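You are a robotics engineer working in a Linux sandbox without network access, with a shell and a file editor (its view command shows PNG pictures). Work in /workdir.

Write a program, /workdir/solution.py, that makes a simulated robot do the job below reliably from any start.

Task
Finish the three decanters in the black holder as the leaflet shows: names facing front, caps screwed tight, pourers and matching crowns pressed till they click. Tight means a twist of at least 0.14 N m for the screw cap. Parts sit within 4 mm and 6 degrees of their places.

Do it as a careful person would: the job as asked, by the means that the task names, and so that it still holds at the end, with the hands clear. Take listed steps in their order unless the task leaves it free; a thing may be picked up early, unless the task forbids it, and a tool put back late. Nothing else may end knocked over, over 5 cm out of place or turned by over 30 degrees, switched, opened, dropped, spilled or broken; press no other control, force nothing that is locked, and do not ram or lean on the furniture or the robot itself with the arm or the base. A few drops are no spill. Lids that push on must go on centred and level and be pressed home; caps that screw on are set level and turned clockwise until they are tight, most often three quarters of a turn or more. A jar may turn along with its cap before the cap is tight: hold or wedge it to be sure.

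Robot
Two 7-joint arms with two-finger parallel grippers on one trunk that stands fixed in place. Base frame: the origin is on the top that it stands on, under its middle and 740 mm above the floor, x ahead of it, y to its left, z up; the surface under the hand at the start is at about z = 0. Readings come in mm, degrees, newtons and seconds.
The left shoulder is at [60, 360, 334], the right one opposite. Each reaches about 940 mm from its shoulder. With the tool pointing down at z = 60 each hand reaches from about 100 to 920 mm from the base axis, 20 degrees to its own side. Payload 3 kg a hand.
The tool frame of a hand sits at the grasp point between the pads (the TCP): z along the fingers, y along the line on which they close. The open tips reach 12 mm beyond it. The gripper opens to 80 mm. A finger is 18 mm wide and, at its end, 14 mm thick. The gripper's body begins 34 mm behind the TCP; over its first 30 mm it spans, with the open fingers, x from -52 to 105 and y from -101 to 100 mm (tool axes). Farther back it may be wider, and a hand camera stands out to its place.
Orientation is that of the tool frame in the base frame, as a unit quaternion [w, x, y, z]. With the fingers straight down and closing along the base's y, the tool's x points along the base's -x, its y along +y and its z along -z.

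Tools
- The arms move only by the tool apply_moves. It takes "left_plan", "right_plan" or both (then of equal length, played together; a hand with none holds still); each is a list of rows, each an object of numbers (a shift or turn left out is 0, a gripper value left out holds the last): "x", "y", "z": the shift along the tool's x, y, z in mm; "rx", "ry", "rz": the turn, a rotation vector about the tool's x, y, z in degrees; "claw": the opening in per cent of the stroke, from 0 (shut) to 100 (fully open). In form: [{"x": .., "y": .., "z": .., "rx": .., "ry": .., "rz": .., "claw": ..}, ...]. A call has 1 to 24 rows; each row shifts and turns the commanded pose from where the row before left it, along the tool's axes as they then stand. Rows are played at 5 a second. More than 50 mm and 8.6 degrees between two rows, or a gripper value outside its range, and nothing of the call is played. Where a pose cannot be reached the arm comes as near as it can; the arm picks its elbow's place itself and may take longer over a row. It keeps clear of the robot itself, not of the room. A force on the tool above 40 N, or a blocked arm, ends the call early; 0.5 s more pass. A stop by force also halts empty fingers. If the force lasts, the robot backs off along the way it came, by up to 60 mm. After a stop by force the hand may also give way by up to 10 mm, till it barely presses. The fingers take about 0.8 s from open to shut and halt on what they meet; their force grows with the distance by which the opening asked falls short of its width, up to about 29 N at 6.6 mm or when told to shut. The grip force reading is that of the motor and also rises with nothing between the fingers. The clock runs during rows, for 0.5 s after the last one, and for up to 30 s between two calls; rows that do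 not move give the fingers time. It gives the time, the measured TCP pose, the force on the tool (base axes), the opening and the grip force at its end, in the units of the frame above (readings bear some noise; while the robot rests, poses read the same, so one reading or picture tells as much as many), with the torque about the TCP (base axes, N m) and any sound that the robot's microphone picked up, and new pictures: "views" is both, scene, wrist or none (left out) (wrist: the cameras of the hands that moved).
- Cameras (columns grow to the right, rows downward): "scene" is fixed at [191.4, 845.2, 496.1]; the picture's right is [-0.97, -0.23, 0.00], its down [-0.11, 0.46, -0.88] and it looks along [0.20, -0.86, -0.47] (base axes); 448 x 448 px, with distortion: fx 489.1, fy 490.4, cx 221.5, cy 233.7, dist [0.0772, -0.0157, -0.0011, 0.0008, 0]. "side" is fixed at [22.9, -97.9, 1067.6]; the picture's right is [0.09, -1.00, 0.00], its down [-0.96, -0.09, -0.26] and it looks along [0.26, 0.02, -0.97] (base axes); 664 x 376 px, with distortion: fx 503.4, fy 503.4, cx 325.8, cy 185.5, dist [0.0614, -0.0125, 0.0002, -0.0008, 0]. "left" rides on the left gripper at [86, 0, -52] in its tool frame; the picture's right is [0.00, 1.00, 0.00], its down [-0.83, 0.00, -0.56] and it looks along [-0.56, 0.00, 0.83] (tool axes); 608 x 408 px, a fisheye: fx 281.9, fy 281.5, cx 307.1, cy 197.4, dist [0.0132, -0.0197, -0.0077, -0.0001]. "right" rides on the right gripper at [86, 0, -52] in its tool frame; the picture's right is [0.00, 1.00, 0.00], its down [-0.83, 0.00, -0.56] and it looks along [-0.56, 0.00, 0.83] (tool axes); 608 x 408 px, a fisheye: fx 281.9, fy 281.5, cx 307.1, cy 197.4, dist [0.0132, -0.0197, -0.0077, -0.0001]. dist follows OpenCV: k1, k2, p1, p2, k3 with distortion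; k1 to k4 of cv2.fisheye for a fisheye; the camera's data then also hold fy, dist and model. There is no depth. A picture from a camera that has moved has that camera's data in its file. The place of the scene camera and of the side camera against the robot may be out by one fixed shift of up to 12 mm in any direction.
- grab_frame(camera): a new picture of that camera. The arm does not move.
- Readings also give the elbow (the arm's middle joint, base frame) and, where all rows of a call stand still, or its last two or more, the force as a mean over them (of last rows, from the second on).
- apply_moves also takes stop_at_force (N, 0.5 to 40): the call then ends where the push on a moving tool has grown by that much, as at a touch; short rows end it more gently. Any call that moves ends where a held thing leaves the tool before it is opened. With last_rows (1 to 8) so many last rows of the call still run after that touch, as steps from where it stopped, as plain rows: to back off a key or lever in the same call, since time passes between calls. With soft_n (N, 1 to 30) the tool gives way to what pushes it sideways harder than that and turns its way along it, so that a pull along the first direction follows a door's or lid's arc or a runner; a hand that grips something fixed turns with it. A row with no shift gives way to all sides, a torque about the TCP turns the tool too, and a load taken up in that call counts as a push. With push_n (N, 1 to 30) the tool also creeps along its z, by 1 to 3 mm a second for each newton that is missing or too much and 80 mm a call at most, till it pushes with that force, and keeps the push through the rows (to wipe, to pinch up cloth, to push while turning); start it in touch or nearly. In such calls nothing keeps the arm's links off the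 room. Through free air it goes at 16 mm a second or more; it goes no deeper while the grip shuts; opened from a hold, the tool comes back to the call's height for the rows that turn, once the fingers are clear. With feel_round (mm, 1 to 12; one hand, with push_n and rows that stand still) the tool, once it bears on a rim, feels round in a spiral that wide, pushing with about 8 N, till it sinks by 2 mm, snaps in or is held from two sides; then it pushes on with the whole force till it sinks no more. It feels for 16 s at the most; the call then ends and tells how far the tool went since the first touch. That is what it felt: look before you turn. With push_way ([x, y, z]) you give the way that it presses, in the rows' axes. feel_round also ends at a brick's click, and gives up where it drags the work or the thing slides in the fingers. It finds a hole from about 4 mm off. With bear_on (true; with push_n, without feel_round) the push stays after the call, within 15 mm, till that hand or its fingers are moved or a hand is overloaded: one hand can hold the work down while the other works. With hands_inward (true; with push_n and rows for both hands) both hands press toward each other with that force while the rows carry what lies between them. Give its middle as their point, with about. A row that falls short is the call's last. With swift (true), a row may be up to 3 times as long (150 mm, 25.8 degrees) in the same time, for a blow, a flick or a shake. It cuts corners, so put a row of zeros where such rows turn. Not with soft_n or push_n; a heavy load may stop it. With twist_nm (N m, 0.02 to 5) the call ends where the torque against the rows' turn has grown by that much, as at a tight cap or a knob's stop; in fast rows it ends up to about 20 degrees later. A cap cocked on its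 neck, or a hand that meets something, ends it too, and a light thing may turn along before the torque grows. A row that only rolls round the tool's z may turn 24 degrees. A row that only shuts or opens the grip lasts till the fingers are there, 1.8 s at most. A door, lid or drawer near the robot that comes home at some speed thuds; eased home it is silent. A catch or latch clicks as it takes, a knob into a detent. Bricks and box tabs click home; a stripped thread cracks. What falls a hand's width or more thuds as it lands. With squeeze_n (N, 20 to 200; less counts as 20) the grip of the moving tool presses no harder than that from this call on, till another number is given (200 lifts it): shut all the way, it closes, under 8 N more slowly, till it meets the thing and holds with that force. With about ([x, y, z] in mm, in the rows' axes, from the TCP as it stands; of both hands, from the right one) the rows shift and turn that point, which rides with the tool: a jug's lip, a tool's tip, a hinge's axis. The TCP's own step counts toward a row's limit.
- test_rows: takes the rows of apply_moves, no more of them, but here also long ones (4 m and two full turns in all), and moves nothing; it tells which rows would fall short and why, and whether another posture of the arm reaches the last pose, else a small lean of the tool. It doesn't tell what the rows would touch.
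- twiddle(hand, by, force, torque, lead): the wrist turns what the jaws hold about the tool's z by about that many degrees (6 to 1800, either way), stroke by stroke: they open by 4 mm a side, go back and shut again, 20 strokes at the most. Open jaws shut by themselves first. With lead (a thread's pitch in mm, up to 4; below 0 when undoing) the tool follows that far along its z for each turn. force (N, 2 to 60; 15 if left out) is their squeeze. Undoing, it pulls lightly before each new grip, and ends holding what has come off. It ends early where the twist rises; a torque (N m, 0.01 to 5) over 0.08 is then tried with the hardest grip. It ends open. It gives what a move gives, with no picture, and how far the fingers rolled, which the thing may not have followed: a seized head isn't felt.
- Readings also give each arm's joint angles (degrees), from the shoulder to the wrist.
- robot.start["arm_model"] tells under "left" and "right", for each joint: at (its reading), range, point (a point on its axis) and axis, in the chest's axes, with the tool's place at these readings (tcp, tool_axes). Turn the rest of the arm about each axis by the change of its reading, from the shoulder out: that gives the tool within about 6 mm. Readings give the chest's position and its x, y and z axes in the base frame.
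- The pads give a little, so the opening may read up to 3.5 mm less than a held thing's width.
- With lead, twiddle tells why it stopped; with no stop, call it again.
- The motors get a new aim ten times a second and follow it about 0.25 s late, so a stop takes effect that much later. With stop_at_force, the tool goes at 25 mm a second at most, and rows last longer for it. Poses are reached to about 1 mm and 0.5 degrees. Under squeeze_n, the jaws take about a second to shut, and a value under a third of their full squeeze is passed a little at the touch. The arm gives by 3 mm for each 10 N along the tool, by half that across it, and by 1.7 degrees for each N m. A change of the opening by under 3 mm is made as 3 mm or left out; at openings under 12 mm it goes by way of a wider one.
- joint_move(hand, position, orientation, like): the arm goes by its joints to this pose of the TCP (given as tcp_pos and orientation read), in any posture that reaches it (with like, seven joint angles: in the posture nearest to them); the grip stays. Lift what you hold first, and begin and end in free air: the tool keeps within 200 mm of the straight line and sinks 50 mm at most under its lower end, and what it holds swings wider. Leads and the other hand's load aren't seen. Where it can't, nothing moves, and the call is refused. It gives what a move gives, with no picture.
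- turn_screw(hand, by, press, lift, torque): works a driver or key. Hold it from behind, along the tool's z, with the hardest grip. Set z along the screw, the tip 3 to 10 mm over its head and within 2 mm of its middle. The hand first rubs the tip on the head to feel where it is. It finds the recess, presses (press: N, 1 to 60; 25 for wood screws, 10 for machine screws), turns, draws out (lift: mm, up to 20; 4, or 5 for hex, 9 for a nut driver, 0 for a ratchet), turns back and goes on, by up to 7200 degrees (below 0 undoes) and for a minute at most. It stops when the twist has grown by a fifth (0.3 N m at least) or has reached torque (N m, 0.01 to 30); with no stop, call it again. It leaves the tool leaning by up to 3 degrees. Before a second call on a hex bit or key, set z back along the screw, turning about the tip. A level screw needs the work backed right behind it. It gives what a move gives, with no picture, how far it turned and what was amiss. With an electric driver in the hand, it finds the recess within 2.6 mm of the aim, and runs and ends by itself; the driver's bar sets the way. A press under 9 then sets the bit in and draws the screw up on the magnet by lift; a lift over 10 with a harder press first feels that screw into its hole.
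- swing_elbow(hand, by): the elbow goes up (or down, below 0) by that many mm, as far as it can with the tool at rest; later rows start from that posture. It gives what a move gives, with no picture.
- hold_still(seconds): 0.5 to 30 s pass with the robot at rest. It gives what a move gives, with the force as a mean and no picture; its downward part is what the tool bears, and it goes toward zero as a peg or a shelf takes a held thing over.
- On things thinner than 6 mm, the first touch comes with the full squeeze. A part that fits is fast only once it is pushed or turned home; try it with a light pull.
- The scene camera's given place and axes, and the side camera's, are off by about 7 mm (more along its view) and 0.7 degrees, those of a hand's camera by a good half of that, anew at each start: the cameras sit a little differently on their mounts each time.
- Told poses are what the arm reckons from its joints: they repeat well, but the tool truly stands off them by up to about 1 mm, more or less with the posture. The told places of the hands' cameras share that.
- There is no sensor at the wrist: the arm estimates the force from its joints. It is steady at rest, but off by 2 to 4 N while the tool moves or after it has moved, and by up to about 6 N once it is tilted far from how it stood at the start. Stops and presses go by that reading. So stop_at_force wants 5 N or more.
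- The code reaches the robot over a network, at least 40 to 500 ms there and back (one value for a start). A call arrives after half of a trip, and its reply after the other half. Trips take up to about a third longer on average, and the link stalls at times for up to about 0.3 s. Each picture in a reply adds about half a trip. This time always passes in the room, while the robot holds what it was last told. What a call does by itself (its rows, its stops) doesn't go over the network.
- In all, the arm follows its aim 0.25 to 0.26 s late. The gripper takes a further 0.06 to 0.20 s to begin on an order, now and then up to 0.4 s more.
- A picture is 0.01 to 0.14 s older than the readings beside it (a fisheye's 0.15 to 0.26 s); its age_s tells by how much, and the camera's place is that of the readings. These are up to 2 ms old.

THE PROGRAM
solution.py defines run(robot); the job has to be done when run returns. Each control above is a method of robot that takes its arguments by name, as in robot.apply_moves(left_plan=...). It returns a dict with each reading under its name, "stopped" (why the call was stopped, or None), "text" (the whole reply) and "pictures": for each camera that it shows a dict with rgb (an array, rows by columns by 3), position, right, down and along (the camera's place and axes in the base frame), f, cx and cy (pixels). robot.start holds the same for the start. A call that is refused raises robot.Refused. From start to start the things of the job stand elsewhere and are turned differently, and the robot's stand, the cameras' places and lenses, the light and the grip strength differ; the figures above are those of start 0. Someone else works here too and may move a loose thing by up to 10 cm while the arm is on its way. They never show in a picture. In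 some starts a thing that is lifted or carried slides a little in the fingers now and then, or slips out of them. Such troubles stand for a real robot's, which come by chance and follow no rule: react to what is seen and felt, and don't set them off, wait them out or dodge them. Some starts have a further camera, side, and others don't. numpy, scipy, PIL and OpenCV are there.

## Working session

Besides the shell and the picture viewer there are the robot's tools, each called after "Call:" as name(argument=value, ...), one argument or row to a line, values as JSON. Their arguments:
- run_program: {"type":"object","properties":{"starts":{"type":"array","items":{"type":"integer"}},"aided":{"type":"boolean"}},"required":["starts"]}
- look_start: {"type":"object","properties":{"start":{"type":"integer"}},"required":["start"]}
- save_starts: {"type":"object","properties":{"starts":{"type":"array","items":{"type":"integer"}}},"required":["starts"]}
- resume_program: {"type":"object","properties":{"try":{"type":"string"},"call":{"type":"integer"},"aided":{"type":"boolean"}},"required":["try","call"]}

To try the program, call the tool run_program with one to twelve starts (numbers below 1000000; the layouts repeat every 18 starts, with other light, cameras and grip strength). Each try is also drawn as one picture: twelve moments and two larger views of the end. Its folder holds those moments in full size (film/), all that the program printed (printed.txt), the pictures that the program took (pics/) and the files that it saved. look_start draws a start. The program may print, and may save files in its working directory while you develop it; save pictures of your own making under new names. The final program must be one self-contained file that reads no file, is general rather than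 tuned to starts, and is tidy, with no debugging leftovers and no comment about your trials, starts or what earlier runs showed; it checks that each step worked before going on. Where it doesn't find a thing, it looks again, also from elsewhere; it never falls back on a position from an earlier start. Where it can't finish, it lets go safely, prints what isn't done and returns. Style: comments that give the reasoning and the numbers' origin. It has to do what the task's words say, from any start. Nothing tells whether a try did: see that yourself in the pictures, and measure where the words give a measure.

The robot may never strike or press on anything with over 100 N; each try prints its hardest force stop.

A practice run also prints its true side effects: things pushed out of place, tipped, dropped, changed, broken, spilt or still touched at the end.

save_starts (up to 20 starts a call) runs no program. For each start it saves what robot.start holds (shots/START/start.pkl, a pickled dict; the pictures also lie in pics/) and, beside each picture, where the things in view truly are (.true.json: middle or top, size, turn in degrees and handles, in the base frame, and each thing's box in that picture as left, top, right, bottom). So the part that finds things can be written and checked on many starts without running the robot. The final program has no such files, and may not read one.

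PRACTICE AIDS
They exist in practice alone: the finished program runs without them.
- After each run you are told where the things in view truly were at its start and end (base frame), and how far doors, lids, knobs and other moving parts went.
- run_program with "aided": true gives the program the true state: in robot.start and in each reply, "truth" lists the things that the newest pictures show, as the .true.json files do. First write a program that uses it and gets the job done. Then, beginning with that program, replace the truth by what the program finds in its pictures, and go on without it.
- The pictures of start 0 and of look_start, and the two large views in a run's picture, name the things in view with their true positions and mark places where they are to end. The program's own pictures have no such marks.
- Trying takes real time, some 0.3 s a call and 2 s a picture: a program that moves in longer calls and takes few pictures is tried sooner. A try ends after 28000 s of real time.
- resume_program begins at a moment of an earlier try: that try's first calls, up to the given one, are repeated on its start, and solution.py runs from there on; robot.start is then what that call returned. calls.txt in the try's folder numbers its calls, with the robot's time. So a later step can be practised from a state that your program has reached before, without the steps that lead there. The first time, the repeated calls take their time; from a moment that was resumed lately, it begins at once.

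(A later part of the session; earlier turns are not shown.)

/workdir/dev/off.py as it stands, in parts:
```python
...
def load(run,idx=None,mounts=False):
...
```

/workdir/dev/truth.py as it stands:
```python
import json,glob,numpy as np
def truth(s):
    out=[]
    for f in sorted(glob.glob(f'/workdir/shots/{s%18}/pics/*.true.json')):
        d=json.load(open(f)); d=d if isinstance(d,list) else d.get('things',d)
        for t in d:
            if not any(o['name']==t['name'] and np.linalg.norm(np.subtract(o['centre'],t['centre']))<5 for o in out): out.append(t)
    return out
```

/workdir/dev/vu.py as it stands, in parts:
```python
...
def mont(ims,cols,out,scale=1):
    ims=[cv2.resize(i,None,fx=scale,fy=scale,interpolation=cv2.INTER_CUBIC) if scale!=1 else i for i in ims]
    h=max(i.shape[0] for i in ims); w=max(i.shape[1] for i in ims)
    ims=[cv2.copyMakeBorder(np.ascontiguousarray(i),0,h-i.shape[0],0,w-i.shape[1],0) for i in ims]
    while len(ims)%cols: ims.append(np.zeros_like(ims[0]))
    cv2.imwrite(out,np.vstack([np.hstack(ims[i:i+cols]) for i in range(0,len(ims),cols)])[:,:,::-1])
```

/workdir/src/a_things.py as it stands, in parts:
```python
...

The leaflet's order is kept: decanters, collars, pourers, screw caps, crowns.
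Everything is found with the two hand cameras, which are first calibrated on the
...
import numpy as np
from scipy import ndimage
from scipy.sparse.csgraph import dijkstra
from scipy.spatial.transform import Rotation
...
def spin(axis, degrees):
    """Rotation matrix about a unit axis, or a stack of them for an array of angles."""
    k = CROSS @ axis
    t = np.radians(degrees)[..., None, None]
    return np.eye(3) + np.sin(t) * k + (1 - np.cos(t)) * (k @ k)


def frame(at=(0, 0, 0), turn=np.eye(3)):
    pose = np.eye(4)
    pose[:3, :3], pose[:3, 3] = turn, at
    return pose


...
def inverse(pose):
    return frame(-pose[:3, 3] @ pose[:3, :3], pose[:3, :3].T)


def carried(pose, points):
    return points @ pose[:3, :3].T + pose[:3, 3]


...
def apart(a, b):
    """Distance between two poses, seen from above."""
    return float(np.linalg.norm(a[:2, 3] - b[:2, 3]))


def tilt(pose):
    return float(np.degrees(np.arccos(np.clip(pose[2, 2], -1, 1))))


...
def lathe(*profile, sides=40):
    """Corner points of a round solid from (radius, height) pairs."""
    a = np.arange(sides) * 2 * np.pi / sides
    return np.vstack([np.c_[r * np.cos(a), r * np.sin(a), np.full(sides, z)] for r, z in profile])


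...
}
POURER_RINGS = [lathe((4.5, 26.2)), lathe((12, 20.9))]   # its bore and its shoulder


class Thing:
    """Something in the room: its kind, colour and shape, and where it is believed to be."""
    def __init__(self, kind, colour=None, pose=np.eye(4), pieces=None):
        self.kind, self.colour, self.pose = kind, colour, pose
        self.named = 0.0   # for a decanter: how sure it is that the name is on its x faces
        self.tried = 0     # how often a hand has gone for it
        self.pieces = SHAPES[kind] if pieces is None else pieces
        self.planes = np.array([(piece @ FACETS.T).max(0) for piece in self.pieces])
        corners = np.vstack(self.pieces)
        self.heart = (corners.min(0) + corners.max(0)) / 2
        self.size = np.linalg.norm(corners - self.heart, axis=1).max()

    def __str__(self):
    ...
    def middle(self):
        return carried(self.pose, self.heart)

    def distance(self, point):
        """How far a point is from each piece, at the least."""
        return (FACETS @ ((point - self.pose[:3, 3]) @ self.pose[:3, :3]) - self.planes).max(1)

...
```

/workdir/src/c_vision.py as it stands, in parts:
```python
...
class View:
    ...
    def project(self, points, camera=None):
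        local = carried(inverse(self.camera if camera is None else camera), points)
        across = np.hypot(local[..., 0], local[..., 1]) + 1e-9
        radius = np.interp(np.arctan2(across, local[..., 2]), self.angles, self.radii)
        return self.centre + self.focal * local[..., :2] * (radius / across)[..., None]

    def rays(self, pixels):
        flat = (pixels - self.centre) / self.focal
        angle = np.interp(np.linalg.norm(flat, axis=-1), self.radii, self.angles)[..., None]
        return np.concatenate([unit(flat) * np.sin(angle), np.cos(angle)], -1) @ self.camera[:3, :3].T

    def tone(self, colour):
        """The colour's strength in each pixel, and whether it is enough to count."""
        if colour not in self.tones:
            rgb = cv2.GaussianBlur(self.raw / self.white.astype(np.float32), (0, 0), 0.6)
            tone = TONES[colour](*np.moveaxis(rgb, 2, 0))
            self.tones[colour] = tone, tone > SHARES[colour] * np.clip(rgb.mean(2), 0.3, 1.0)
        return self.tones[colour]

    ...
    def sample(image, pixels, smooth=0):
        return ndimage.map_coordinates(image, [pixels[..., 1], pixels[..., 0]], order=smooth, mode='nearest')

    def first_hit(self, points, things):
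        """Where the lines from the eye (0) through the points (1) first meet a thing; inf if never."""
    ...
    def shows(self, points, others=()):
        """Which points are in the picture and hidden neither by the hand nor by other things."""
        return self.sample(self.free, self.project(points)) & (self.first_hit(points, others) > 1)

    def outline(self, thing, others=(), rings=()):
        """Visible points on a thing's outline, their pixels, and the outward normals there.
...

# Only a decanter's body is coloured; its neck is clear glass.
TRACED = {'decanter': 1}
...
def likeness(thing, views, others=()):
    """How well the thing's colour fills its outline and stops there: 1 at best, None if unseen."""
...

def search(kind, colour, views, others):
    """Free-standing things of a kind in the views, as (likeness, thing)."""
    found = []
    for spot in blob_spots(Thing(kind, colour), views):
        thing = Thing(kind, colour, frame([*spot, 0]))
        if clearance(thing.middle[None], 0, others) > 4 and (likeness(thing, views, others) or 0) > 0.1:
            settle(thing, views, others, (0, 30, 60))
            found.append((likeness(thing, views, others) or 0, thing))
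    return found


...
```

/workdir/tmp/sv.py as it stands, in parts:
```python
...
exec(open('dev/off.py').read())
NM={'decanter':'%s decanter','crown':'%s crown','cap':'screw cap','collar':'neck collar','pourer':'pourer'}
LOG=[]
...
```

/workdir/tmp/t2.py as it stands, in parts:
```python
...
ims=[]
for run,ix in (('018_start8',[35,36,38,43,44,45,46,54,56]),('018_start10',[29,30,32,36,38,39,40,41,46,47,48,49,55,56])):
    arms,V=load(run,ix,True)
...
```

View /workdir/tmp/a.png

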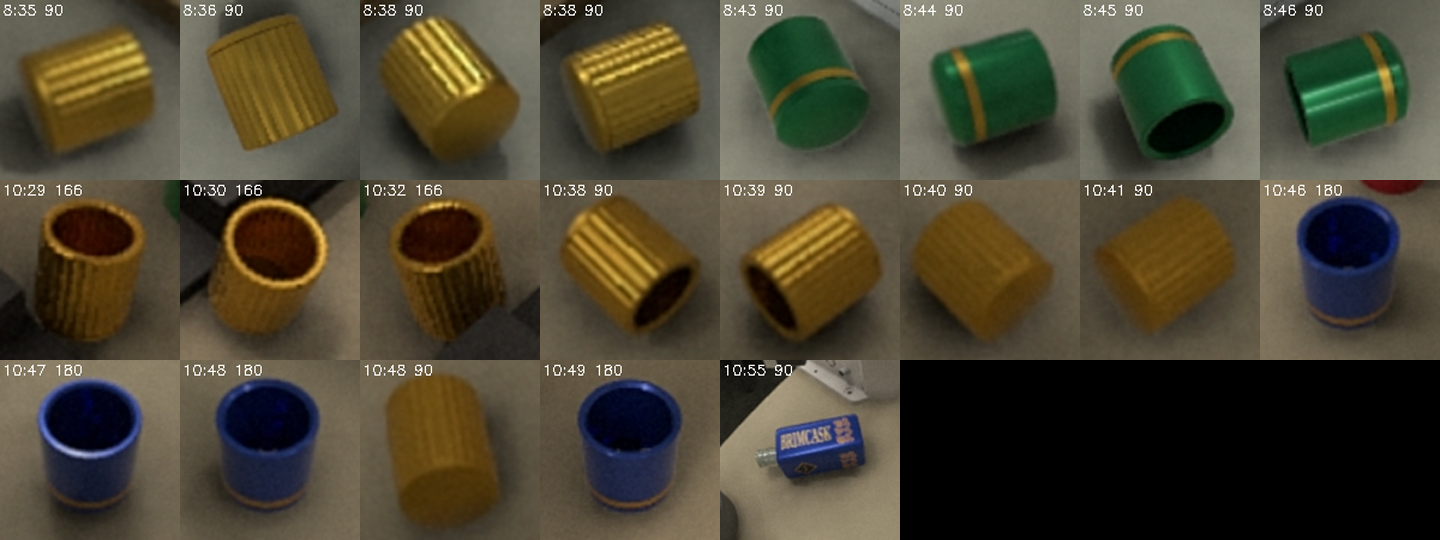

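```bash
cd /workdir; python3 - <<'E'
import re
p='src/a_things.py'; s=open(p).read()
s=s.replace("from scipy import ndimage\n","from scipy import ndimage, optimize\n")
s=s.replace("""POURER_RINGS = [lathe((4.5, 26.2)), lathe((12, 20.9))]   # its bore and its shoulder
""","""# The rims of the openings, and the pourer's shoulder.
MOUTHS = {'decanter': [], 'collar': [lathe((13, 0)), lathe((13, 12))], 'pourer': [lathe((4.5, 26.2))],
          'cap': [lathe((12.5, 0))], 'crown': [lathe((16.5, 0))]}
POURER_RINGS = MOUTHS['pourer'] + [lathe((12, 20.9))]
""")
s=s.replace("""        corners = np.vstack(self.pieces)
        self.heart = (corners.min(0) + corners.max(0)) / 2
        self.size = np.linalg.norm(corners - self.heart, axis=1).max()
""","""        self.corners = np.vstack(self.pieces)
        self.heart = (self.corners.min(0) + self.corners.max(0)) / 2
        self.size = np.linalg.norm(self.corners - self.heart, axis=1).max()
""")
s=s.replace("""    def distance(self, point):""","""    def resting(self, spot, turn, height=0):
        \"\"\"Its pose in some turn, with its middle over a spot and its lowest point at a height.\"\"\"
        return frame([*(spot - turn[:2] @ self.heart), height - (self.corners @ turn[2]).min()], turn)

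    def distance(self, point):""")
open(p,'w').write(s)
p='src/c_vision.py'; s=open(p).read()
s=s.replace("""def search(kind, colour, views, others):""",'''def silhouette_test(part, view, others):
    """A function that counts the pixels of a part's colour in its silhouette, less those without.

    Openings are dark and so left out: they tell the ends apart. A decanter's neck is pale.
    The count is given as a share of the area of a ball round the part.
    """
    radius = part.size * view.focal[0] / np.linalg.norm(part.middle - view.eye)
    step = min(radius / 25, 2)
    ticks = np.arange(-2.2 * radius, 2.2 * radius, step)
    pixels = view.project(part.middle) + np.stack(np.meshgrid(ticks, ticks), -1).reshape(-1, 2)
    ahead = view.eye + view.rays(pixels) * (np.linalg.norm(part.middle - view.eye) - part.size / 2)
    colours = [part.colour if index < TRACED.get(part.kind, 9) else 'pale' for index in range(len(part.pieces))]
    gains = {}
    for colour in set(colours):
        alike = [other for other in others if other.colour == colour]
        counts = view.shows(ahead, others) & np.isinf(view.first_hit(ahead, alike))
        has = view.sample(view.tone(colour)[1], pixels) & counts
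        light = 1 - view.sample(view.tone('black')[0], pixels, 1)
        lit = has & (light > 0.5 * np.percentile(light[has], 70)) if has.any() else has
        gains[colour] = (counts * (2.0 * lit - 1)).reshape(len(ticks), -1) * step ** 2 / (np.pi * radius ** 2)

    def count(pose):
        canvas = np.zeros((len(ticks), len(ticks)), np.uint8)
        eye = carried(inverse(pose), view.eye)
        facing = [rim for rim in MOUTHS[part.kind] if (eye[2] - rim[0, 2]) * (rim[0, 2] - part.heart[2]) > 0]
        layers = [(piece, list(gains).index(colour) + 1) for piece, colour in zip(part.pieces, colours)]
        for points, label in layers[::-1] + [(rim, 0) for rim in facing]:
            cells = (view.project(carried(pose, points)) - pixels[0]) / step
            cv2.fillConvexPoly(canvas, cv2.convexHull((16 * cells).astype(np.int32)), label, shift=4)
        return sum(gain[canvas == label].sum() for label, gain in enumerate(gains.values(), 1))
    return count


def locate(part, views, others):
    """Find the pose of a part near its present place, whichever way it has fallen."""
    tests = [silhouette_test(part, view, others) for view in views if view.shows(part.middle[None])[0]]

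    def pose(values):
        x, y, height, slant, heading = values
        return part.resting((x, y), spin(Z, heading) @ spin(Y, slant), abs(height))

    def misfit(values):   # of two like poses, the one that rests on the table is the likelier
        return 0.002 * min(abs(values[2]), 10) - sum(test(pose(values)) for test in tests) / max(len(tests), 1)

    def improved(values, steps, rounds):
        simplex = values + np.vstack([np.zeros(5), np.diag(steps)])
        return optimize.minimize(misfit, values, method='Nelder-Mead', options={
            'initial_simplex': simplex, 'maxfev': rounds, 'xatol': 0.3, 'fatol': 0.001}).x

    rough = improved(np.r_[part.middle[:2], 0, 45, 0], [0.4 * part.size] * 3 + [45, 60], 100)
    turns = [(slant, heading) for slant in range(0, 181, 30) for heading in range(0, 360, 30)
             if slant % 180 or heading < 90]
    starts = sorted((np.r_[rough[:3], turn] for turn in turns), key=misfit)[:8]
    best = min((improved(start, [0.15 * part.size] * 3 + [15, 15], 100) for start in starts), key=misfit)
    best = improved(best, [1.5, 1.5, 1.5, 6, 6], 150)
    part.pose = pose(best)
    part.misfit = misfit(best); part.vals = best  #DBG


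def search(kind, colour, views, others):''')
open(p,'w').write(s)
E
cat > tmp/t3.py <<'E'
import sys; sys.path.insert(0,'dev')
from off import *
C=[('018_start8','pourer','pale',[16],[17,18,19]),('018_start8','pourer','pale',[21,22],[]),('018_start8','pourer','pale',[24,25],[26,27,28]),
('018_start8','cap','gold',[30,31],[]),('018_start8','cap','gold',[33,34],[35]),('018_start8','cap','gold',[37],[38]),('018_start8','crown','green',[40,41,42],[43,44,45,46]),
('018_start8','decanter','red',[49,50],[]),('018_start8','collar','gold',[55,56,57],[]),
('018_start10','pourer','pale',[16],[17]),('018_start10','pourer','pale',[19,20],[21]),('018_start10','pourer','pale',[23,24],[25]),('018_start10','cap','gold',[27,28],[29,30,31,32]),
('018_start10','cap','gold',[37],[38,39,40,41]),('018_start10','crown','blue',[43,44,45],[46,47,48,49]),('018_start10','decanter','blue',[55],[]),('018_start10','collar','gold',[62,63,64],[]),('017_start1','crown','green',[64,65,66],[67])]
NM = {'decanter': '%s decanter', 'crown': '%s crown', 'cap': 'screw cap', 'collar': 'neck collar', 'pourer': 'pourer'}
ims=[]
for run,kind,col,far,near in C:
    arms,V=load(run,far+near,True)
    others=[Thing(k,c,p) for k,c,p in V[0].d['things']]
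    ts=[t for v in V for t in v.truth if t['name']==NM[kind].replace('%s',col) and all(o.kind!=kind or np.linalg.norm(o.middle[:2]-t['centre'][:2])>12 for o in others)]
    t=ts[0]
    for ix in (far,far+near) if near else (far,):
        part=Thing(kind,col,frame([t['centre'][0]+5,t['centre'][1]-4,0])); W=[v for v in V if v.n in ix]
        t0=time.time(); locate(part,W,others)
        print(run[4:],kind,len(ix),'off',(part.middle-t['centre']).round(1),'h %.1f'%abs(part.vals[2]),'tilt',round(tilt(part.pose)),t['tilt'],'az',round(np.degrees(np.arctan2(part.pose[1,2],part.pose[0,2]))),t['yaw'],'mis %.2f like %.2f'%(part.misfit,likeness(part,W,others) or -9),'%.1fs'%(time.time()-t0))
    for v in W[-2:]:
        o=v.outline(part,(),MOUTHS[kind])[1]; p=v.project(part.middle).astype(int); R=int(part.size*1.4*282/np.linalg.norm(part.middle-v.eye))
        raw=np.pad(v.raw,((200,200),(200,200),(0,0))); k=150/(2*R)
        im=cv2.resize(raw[p[1]-R+200:p[1]+R+200,p[0]-R+200:p[0]+R+200],(150,150),interpolation=cv2.INTER_CUBIC)
        for q in o: cv2.circle(im,tuple(((q-p+R+.5)*k).astype(int)),0,(255,0,255))
        ims.append(im)
mont(ims,9,'tmp/a.png',1.15)
E
python3 tmp/t3.py
```

```text
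start8 pourer 1 off [-0.4 -0.2  1.3] h 0.1 tilt 67 68 az -41 23.0 mis -0.49 like 1.00 0.3s
start8 pourer 4 off [ 0.2 -0.2  1.7] h 0.6 tilt 71 68 az -37 23.0 mis -0.48 like 0.91 1.1s
start8 pourer 2 off [-0.1 -1.5  2. ] h 0.0 tilt 110 90 az 38 -58.0 mis -0.37 like 0.81 0.6s
start8 pourer 2 off [-1.1  0.2  1.2] h 0.0 tilt 84 68 az 5 172.0 mis -0.52 like 0.93 0.6s
start8 pourer 5 off [ 0.4 -0.1  1. ] h 0.0 tilt 71 68 az 4 172.0 mis -0.45 like 0.94 1.5s
start8 cap 2 off [ 0.2  0.1 -0.4] h 0.0 tilt 0 0 az -116 -116.0 mis -0.48 like 1.00 0.5s
start8 cap 2 off [ 0.5 -0.4 -0.4] h 0.0 tilt 90 90 az 156 -112.0 mis -0.51 like 0.98 0.5s
start8 cap 3 off [ 0.7  0.2 -0.4] h 0.0 tilt 90 90 az 154 -112.0 mis -0.54 like 0.98 1.0s
start8 cap 1 off [ 0.8 -1.2 -0.1] h 0.2 tilt 90 90 az -108 -19.0 mis -0.49 like 0.92 0.5s
start8 cap 2 off [0.8 0.7 1. ] h 0.1 tilt 95 90 az -112 -19.0 mis -0.55 like 0.98 0.5s
start8 crown 3 off [ 1.3  0.2 -0.2] h 0.0 tilt 90 90 az -113 155.0 mis -0.48 like 0.90 0.7s
start8 crown 7 off [ 1.1  0.5 -0.2] h 0.0 tilt 90 90 az -113 155.0 mis -0.44 like 0.86 1.6s
start8 decanter 2 off [0.5 0.9 0.3] h 0.0 tilt 1 0 az 16 -81.0 mis -0.22 like 0.91 1.0s
start8 collar 3 off [ 0.3 -0.   0. ] h 0.0 tilt 0 0 az -176 -176.0 mis -0.46 like 1.00 0.7s
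start10 pourer 1 off [ 0.  -0.6  1. ] h 0.9 tilt 74 90 az -31 -137.0 mis -0.64 like 1.00 0.3s
start10 pourer 2 off [-0.5 -0.5  0.6] h 0.3 tilt 93 90 az -48 -137.0 mis -0.47 like 0.86 0.6s
start10 pourer 2 off [-0.1  0.4  0.5] h 0.4 tilt 140 139 az 64 151.0 mis -0.59 like 0.93 0.6s
start10 pourer 3 off [-0.3  0.5  0.1] h 0.1 tilt 139 139 az 67 151.0 mis -0.61 like 0.97 0.8s
start10 pourer 2 off [-0.7 -0.1  1.2] h 0.0 tilt 82 68 az 159 -76.0 mis -0.60 like 0.97 0.7s
start10 pourer 3 off [-0.7  0.2  1.1] h 0.0 tilt 74 68 az 158 -76.0 mis -0.59 like 0.98 1.0s
start10 cap 2 off [-0.3 -0.8 -0.3] h 0.0 tilt 12 166 az 19 -132.0 mis -0.52 like 0.99 0.5s
start10 cap 6 off [-0.4 -0.4 -0.6] h 0.0 tilt 167 166 az -165 -132.0 mis -0.33 like 0.97 1.5s
start10 cap 1 off [4.3 2.9 6.6] h 0.2 tilt 56 90 az 72 -4.0 mis -0.71 like 1.00 0.2s
start10 cap 5 off [ 1.5 -0.2 -0.1] h 0.0 tilt 91 90 az 84 -4.0 mis -0.62 like 0.96 1.1s
start10 crown 3 off [ 0.4 -0.5 -0.5] h 0.0 tilt 179 180 az -95 149.0 mis -0.24 like 0.97 0.9s
start10 crown 7 off [ 0.3  0.3 -0.5] h 0.0 tilt 180 180 az 78 149.0 mis -0.25 like 0.97 1.6s
start10 decanter 1 off [ 19.1 -11.7  42.5] h 0.0 tilt 38 90 az -55 -47.0 mis -0.09 like 0.60 0.3s
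start10 collar 3 off [1.1 1.2 0. ] h 0.0 tilt 0 0 az 61 -89.0 mis -0.49 like 1.00 0.7s
start1 crown 3 off [0.1 1.1 0.3] h 0.1 tilt 91 90 az -118 -28.0 mis -0.36 like 0.89 0.6s
start1 crown 4 off [ 0.1  1.2 -0.1] h 0.0 tilt 90 90 az -118 -28.0 mis -0.37 like 0.92 0.8s
```

View /workdir/tmp/a.png

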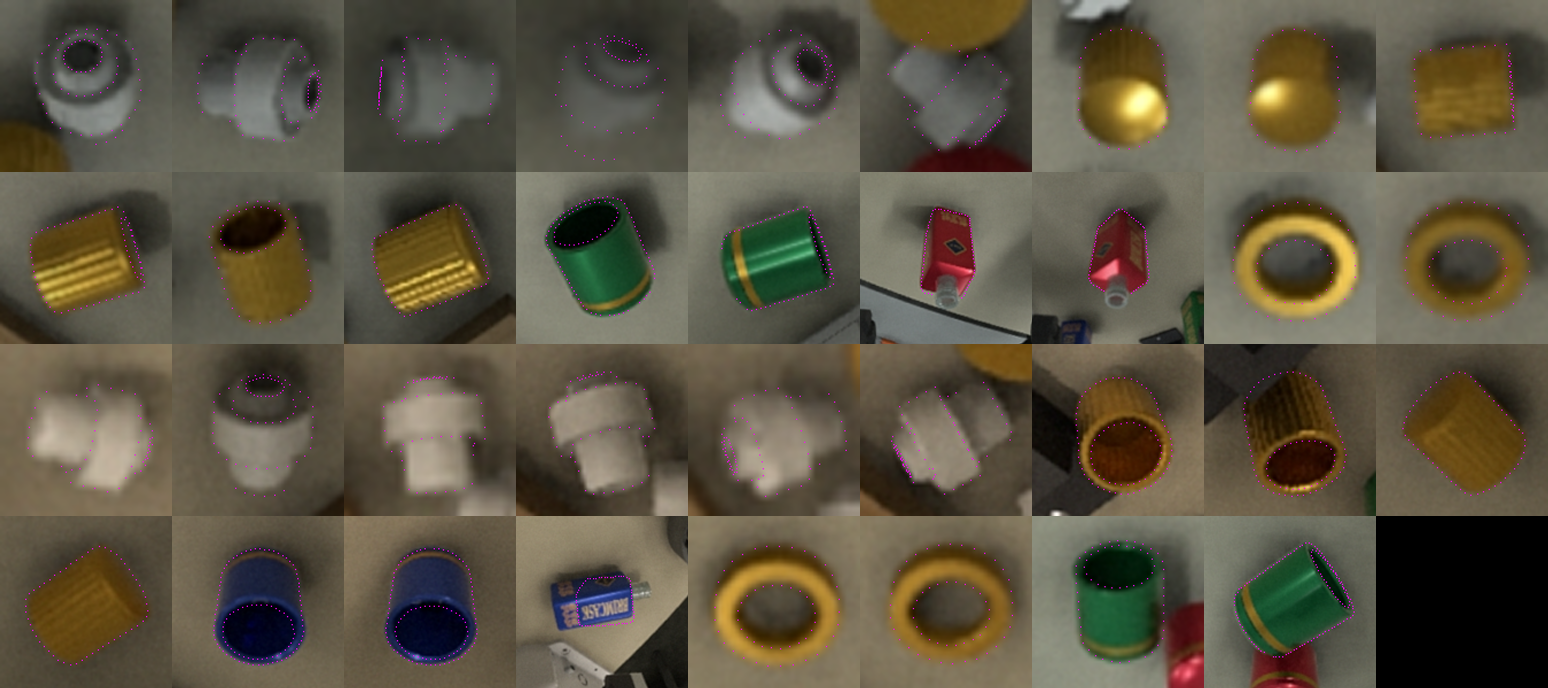

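```bash
cd /workdir; python3 - <<'E'
p='src/c_vision.py'; s=open(p).read()
old=s[s.index("        has = view.sample(view.tone(colour)[1], pixels) & counts\n"):s.index("    def count(pose):")]
new='''        has = view.sample(view.tone(colour)[1], pixels) & counts
        if part.kind == 'decanter':   # its labels break up the colour
            has = ndimage.binary_closing(has.reshape(len(ticks), -1), iterations=4).ravel()
        elif has.any():
            has &= light > 0.5 * np.percentile(light[has], 70)
        gains[colour] = (counts * (2.0 * has - 1)).reshape(len(ticks), -1) * step ** 2 / (np.pi * radius ** 2)

'''
s=s.replace(old,new)
s=s.replace("""    gains = {}
""","""    light = view.sample(np.median(view.raw, axis=2), pixels, 1)   # the middle channel fades most in a hollow
    gains = {}
""")
open(p,'w').write(s)
E
python3 tmp/t3.py | cut -c1-100
```

```text
start8 pourer 1 off [-0.4 -0.5  1.4] h 0.1 tilt 66 68 az -40 23.0 mis -0.49 like 1.00 0.2s
start8 pourer 4 off [ 0.2 -0.2  1.6] h 0.5 tilt 71 68 az -37 23.0 mis -0.48 like 0.90 1.3s
start8 pourer 2 off [ 0.4 -1.9  1.9] h 0.1 tilt 108 90 az 41 -58.0 mis -0.37 like 0.82 0.5s
start8 pourer 2 off [-1.2  0.4  1.2] h 0.0 tilt 85 68 az 5 172.0 mis -0.52 like 0.94 0.5s
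start8 pourer 5 off [0.2 0.3 1.1] h 0.0 tilt 73 68 az 5 172.0 mis -0.44 like 0.95 1.1s
start8 cap 2 off [-0.4  0.3 -0.2] h 0.1 tilt 0 0 az -121 -116.0 mis -0.48 like 1.00 0.4s
start8 cap 2 off [ 1.2 -0.1 -0.3] h 0.0 tilt 90 90 az 155 -112.0 mis -0.49 like 0.96 0.4s
start8 cap 3 off [ 1.1  0.1 -0.3] h 0.0 tilt 90 90 az 156 -112.0 mis -0.53 like 0.98 0.6s
start8 cap 1 off [ 0.7 -1.3 -0.2] h 0.1 tilt 90 90 az -108 -19.0 mis -0.49 like 0.92 0.2s
start8 cap 2 off [0.9 0.8 0.9] h 0.0 tilt 95 90 az -112 -19.0 mis -0.55 like 0.98 0.4s
start8 crown 3 off [ 1.6  0.2 -0.1] h 0.0 tilt 90 90 az -112 155.0 mis -0.48 like 0.89 0.6s
start8 crown 7 off [ 0.8  0.2 -0.2] h 0.0 tilt 90 90 az -115 155.0 mis -0.44 like 0.86 1.4s
start8 decanter 2 off [0.2 1.2 0.5] h 0.0 tilt 1 0 az 17 -81.0 mis -0.27 like 0.91 0.8s
start8 collar 3 off [ 0.3 -0.1  0. ] h 0.0 tilt 0 0 az 40 -176.0 mis -0.45 like 1.00 0.6s
start10 pourer 1 off [ 0.  -0.6  1. ] h 0.9 tilt 74 90 az -31 -137.0 mis -0.64 like 1.00 0.3s
start10 pourer 2 off [-0.4 -0.7  0.6] h 0.4 tilt 92 90 az -48 -137.0 mis -0.47 like 0.85 0.4s
start10 pourer 2 off [ 0.   0.6 -0.1] h 0.0 tilt 138 139 az 66 151.0 mis -0.59 like 0.94 0.5s
start10 pourer 3 off [-0.2  0.5  0.1] h 0.0 tilt 140 139 az 68 151.0 mis -0.61 like 0.98 0.7s
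start10 pourer 2 off [-0.7 -0.1  1.2] h 0.0 tilt 82 68 az 159 -76.0 mis -0.60 like 0.97 0.5s
start10 pourer 3 off [-0.8  0.2  1.1] h 0.0 tilt 73 68 az 158 -76.0 mis -0.59 like 0.97 0.8s
start10 cap 2 off [-0.2 -0.8 -0.3] h 0.0 tilt 13 166 az 21 -132.0 mis -0.49 like 0.99 0.4s
start10 cap 6 off [-0.3 -0.6 -0.6] h 0.0 tilt 168 166 az -163 -132.0 mis -0.32 like 0.97 1.3s
start10 cap 1 off [4.3 2.9 6.6] h 0.2 tilt 56 90 az 72 -4.0 mis -0.71 like 1.00 0.2s
start10 cap 5 off [ 1.6  0.5 -0.3] h 0.0 tilt 90 90 az 84 -4.0 mis -0.62 like 0.94 0.8s
start10 crown 3 off [ 0.5 -0.3 -0.5] h 0.0 tilt 179 180 az -64 149.0 mis -0.23 like 0.96 0.6s
start10 crown 7 off [ 0.5 -0.2 -0.5] h 0.0 tilt 179 180 az -67 149.0 mis -0.24 like 0.97 1.2s
start10 decanter 1 off [22.8 -7.4 31.3] h 0.0 tilt 57 90 az -108 -47.0 mis -0.28 like 0.74 0.3s
start10 collar 3 off [1.  1.3 0. ] h 0.0 tilt 0 0 az 51 -89.0 mis -0.48 like 1.00 0.5s
start1 crown 3 off [0.1 0.9 0.3] h 0.0 tilt 91 90 az -117 -28.0 mis -0.32 like 0.90 0.5s
start1 crown 4 off [0.3 1.2 0.3] h 0.0 tilt 92 90 az -117 -28.0 mis -0.34 like 0.93 0.7s
```

```bash
cd /workdir; cat > tmp/t4.py <<'E'
import sys; sys.path.insert(0,'dev')
from off import *
import off
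src=open('src/c_vision.py').read(); fn=src[src.index('def silhouette_test'):src.index('def locate')]
C=[('018_start8','cap','gold',[30,31],[]),('018_start8','cap','gold',[33,34],[35]),('018_start8','cap','gold',[37],[38]),('018_start8','crown','green',[40,41,42],[43,44,45,46]),
('018_start10','cap','gold',[27,28],[29,30,31,32]),('018_start10','cap','gold',[34,35],[]),
('018_start10','cap','gold',[37],[38,39,40,41]),('018_start10','crown','blue',[43,44,45],[46,47,48,49]),('017_start1','crown','green',[64,65,66],[67])]
NM = {'decanter': '%s decanter', 'crown': '%s crown', 'cap': 'screw cap', 'collar': 'neck collar', 'pourer': 'pourer'}
for run,kind,col,far,near in C:
    arms,V=load(run,far+near,True)
    others=[Thing(k,c,p) for k,c,p in V[0].d['things']]
    t=[t for v in V for t in v.truth if t['name']==NM[kind].replace('%s',col) and all(o.kind!=kind or np.linalg.norm(o.middle[:2]-t['centre'][:2])>12 for o in others)][0]
    part=Thing(kind,col,frame([t['centre'][0]+5,t['centre'][1]-4,0])); locate(part,V,others)
    flip=part.pose@frame(part.heart)@frame(turn=spin(X,180))@frame(-part.heart)
    print(run[4:],kind,t['tilt'])
    for a,b in ((0.5,70),(0.65,70),(0.6,85),(0.75,70)):
        g=dict(vars(off)); exec(fn.replace('0.5 * np.percentile(light[has], 70)',f'{a} * np.percentile(light[has], {b})'),g)
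        T=[g['silhouette_test'](part,v,others) for v in V]
        print('   ',a,b,[round(f(part.pose)-f(flip),2) for f in T], round(np.mean([f(part.pose) for f in T]),2))
E
python3 tmp/t4.py | sed 's/np.float64//g; s/[()]//g'
```

```text
start8 cap 0
    0.5 70 [0.26, 0.26] 0.48
    0.65 70 [0.21, 0.26] 0.26
    0.6 85 [0.09, 0.25] 0.06
    0.75 70 [0.15, 0.25] 0.12
start8 cap 90
    0.5 70 [0.02, 0.0, 0.0] 0.53
    0.65 70 [0.11, 0.0, 0.04] 0.39
    0.6 85 [0.11, 0.0, 0.06] 0.2
    0.75 70 [0.11, 0.0, 0.06] 0.17
start8 cap 90
    0.5 70 [0.15, 0.02] 0.56
    0.65 70 [0.18, -0.02] 0.48
    0.6 85 [0.17, -0.03] 0.38
    0.75 70 [0.19, -0.03] 0.38
start8 crown 90
    0.5 70 [0.17, 0.18, 0.06, 0.17, 0.01, 0.2, 0.04] 0.45
    0.65 70 [0.01, 0.18, 0.07, 0.17, 0.01, 0.19, 0.05] 0.33
    0.6 85 [-0.04, 0.18, 0.07, 0.17, 0.01, 0.18, 0.06] 0.16
    0.75 70 [-0.05, 0.15, 0.07, 0.12, 0.01, 0.18, 0.06] 0.16
start10 cap 166
    0.5 70 [0.06, -0.34, 0.13, 0.23, 0.24, 0.14] 0.31
    0.65 70 [0.08, -0.11, 0.14, 0.24, 0.26, 0.15] 0.25
    0.6 85 [0.08, 0.28, 0.14, 0.26, 0.26, 0.15] 0.17
    0.75 70 [0.1, 0.19, 0.15, 0.25, 0.27, 0.15] 0.19
start10 cap 0
    0.5 70 [0.3, 0.11] 0.43
    0.65 70 [0.23, 0.11] 0.36
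    0.6 85 [0.19, 0.11] 0.32
    0.75 70 [0.18, 0.1] 0.26
start10 cap 90
    0.5 70 [0.13, 0.12, 0.11, 0.08, 0.06] 0.62
    0.65 70 [0.13, 0.13, 0.11, 0.08, 0.06] 0.56
    0.6 85 [0.13, 0.13, 0.11, 0.08, 0.06] 0.39
    0.75 70 [-0.08, 0.13, 0.11, -0.02, 0.05] 0.32
start10 crown 180
    0.5 70 [0.24, 0.29, 0.25, 0.32, 0.31, 0.27, 0.23] 0.25
    0.65 70 [0.25, 0.3, 0.27, 0.33, 0.32, 0.28, 0.24] 0.22
    0.6 85 [0.26, 0.32, 0.27, 0.33, 0.32, 0.28, 0.24] 0.17
    0.75 70 [0.26, 0.31, 0.27, 0.33, 0.32, 0.29, 0.24] 0.2
start1 crown 90
    0.5 70 [0.01, -0.0, 0.21, 0.05] 0.34
    0.65 70 [0.0, -0.01, 0.22, 0.06] 0.23
    0.6 85 [0.0, -0.02, 0.22, 0.06] 0.1
    0.75 70 [0.0, -0.01, 0.23, 0.06] 0.09
```

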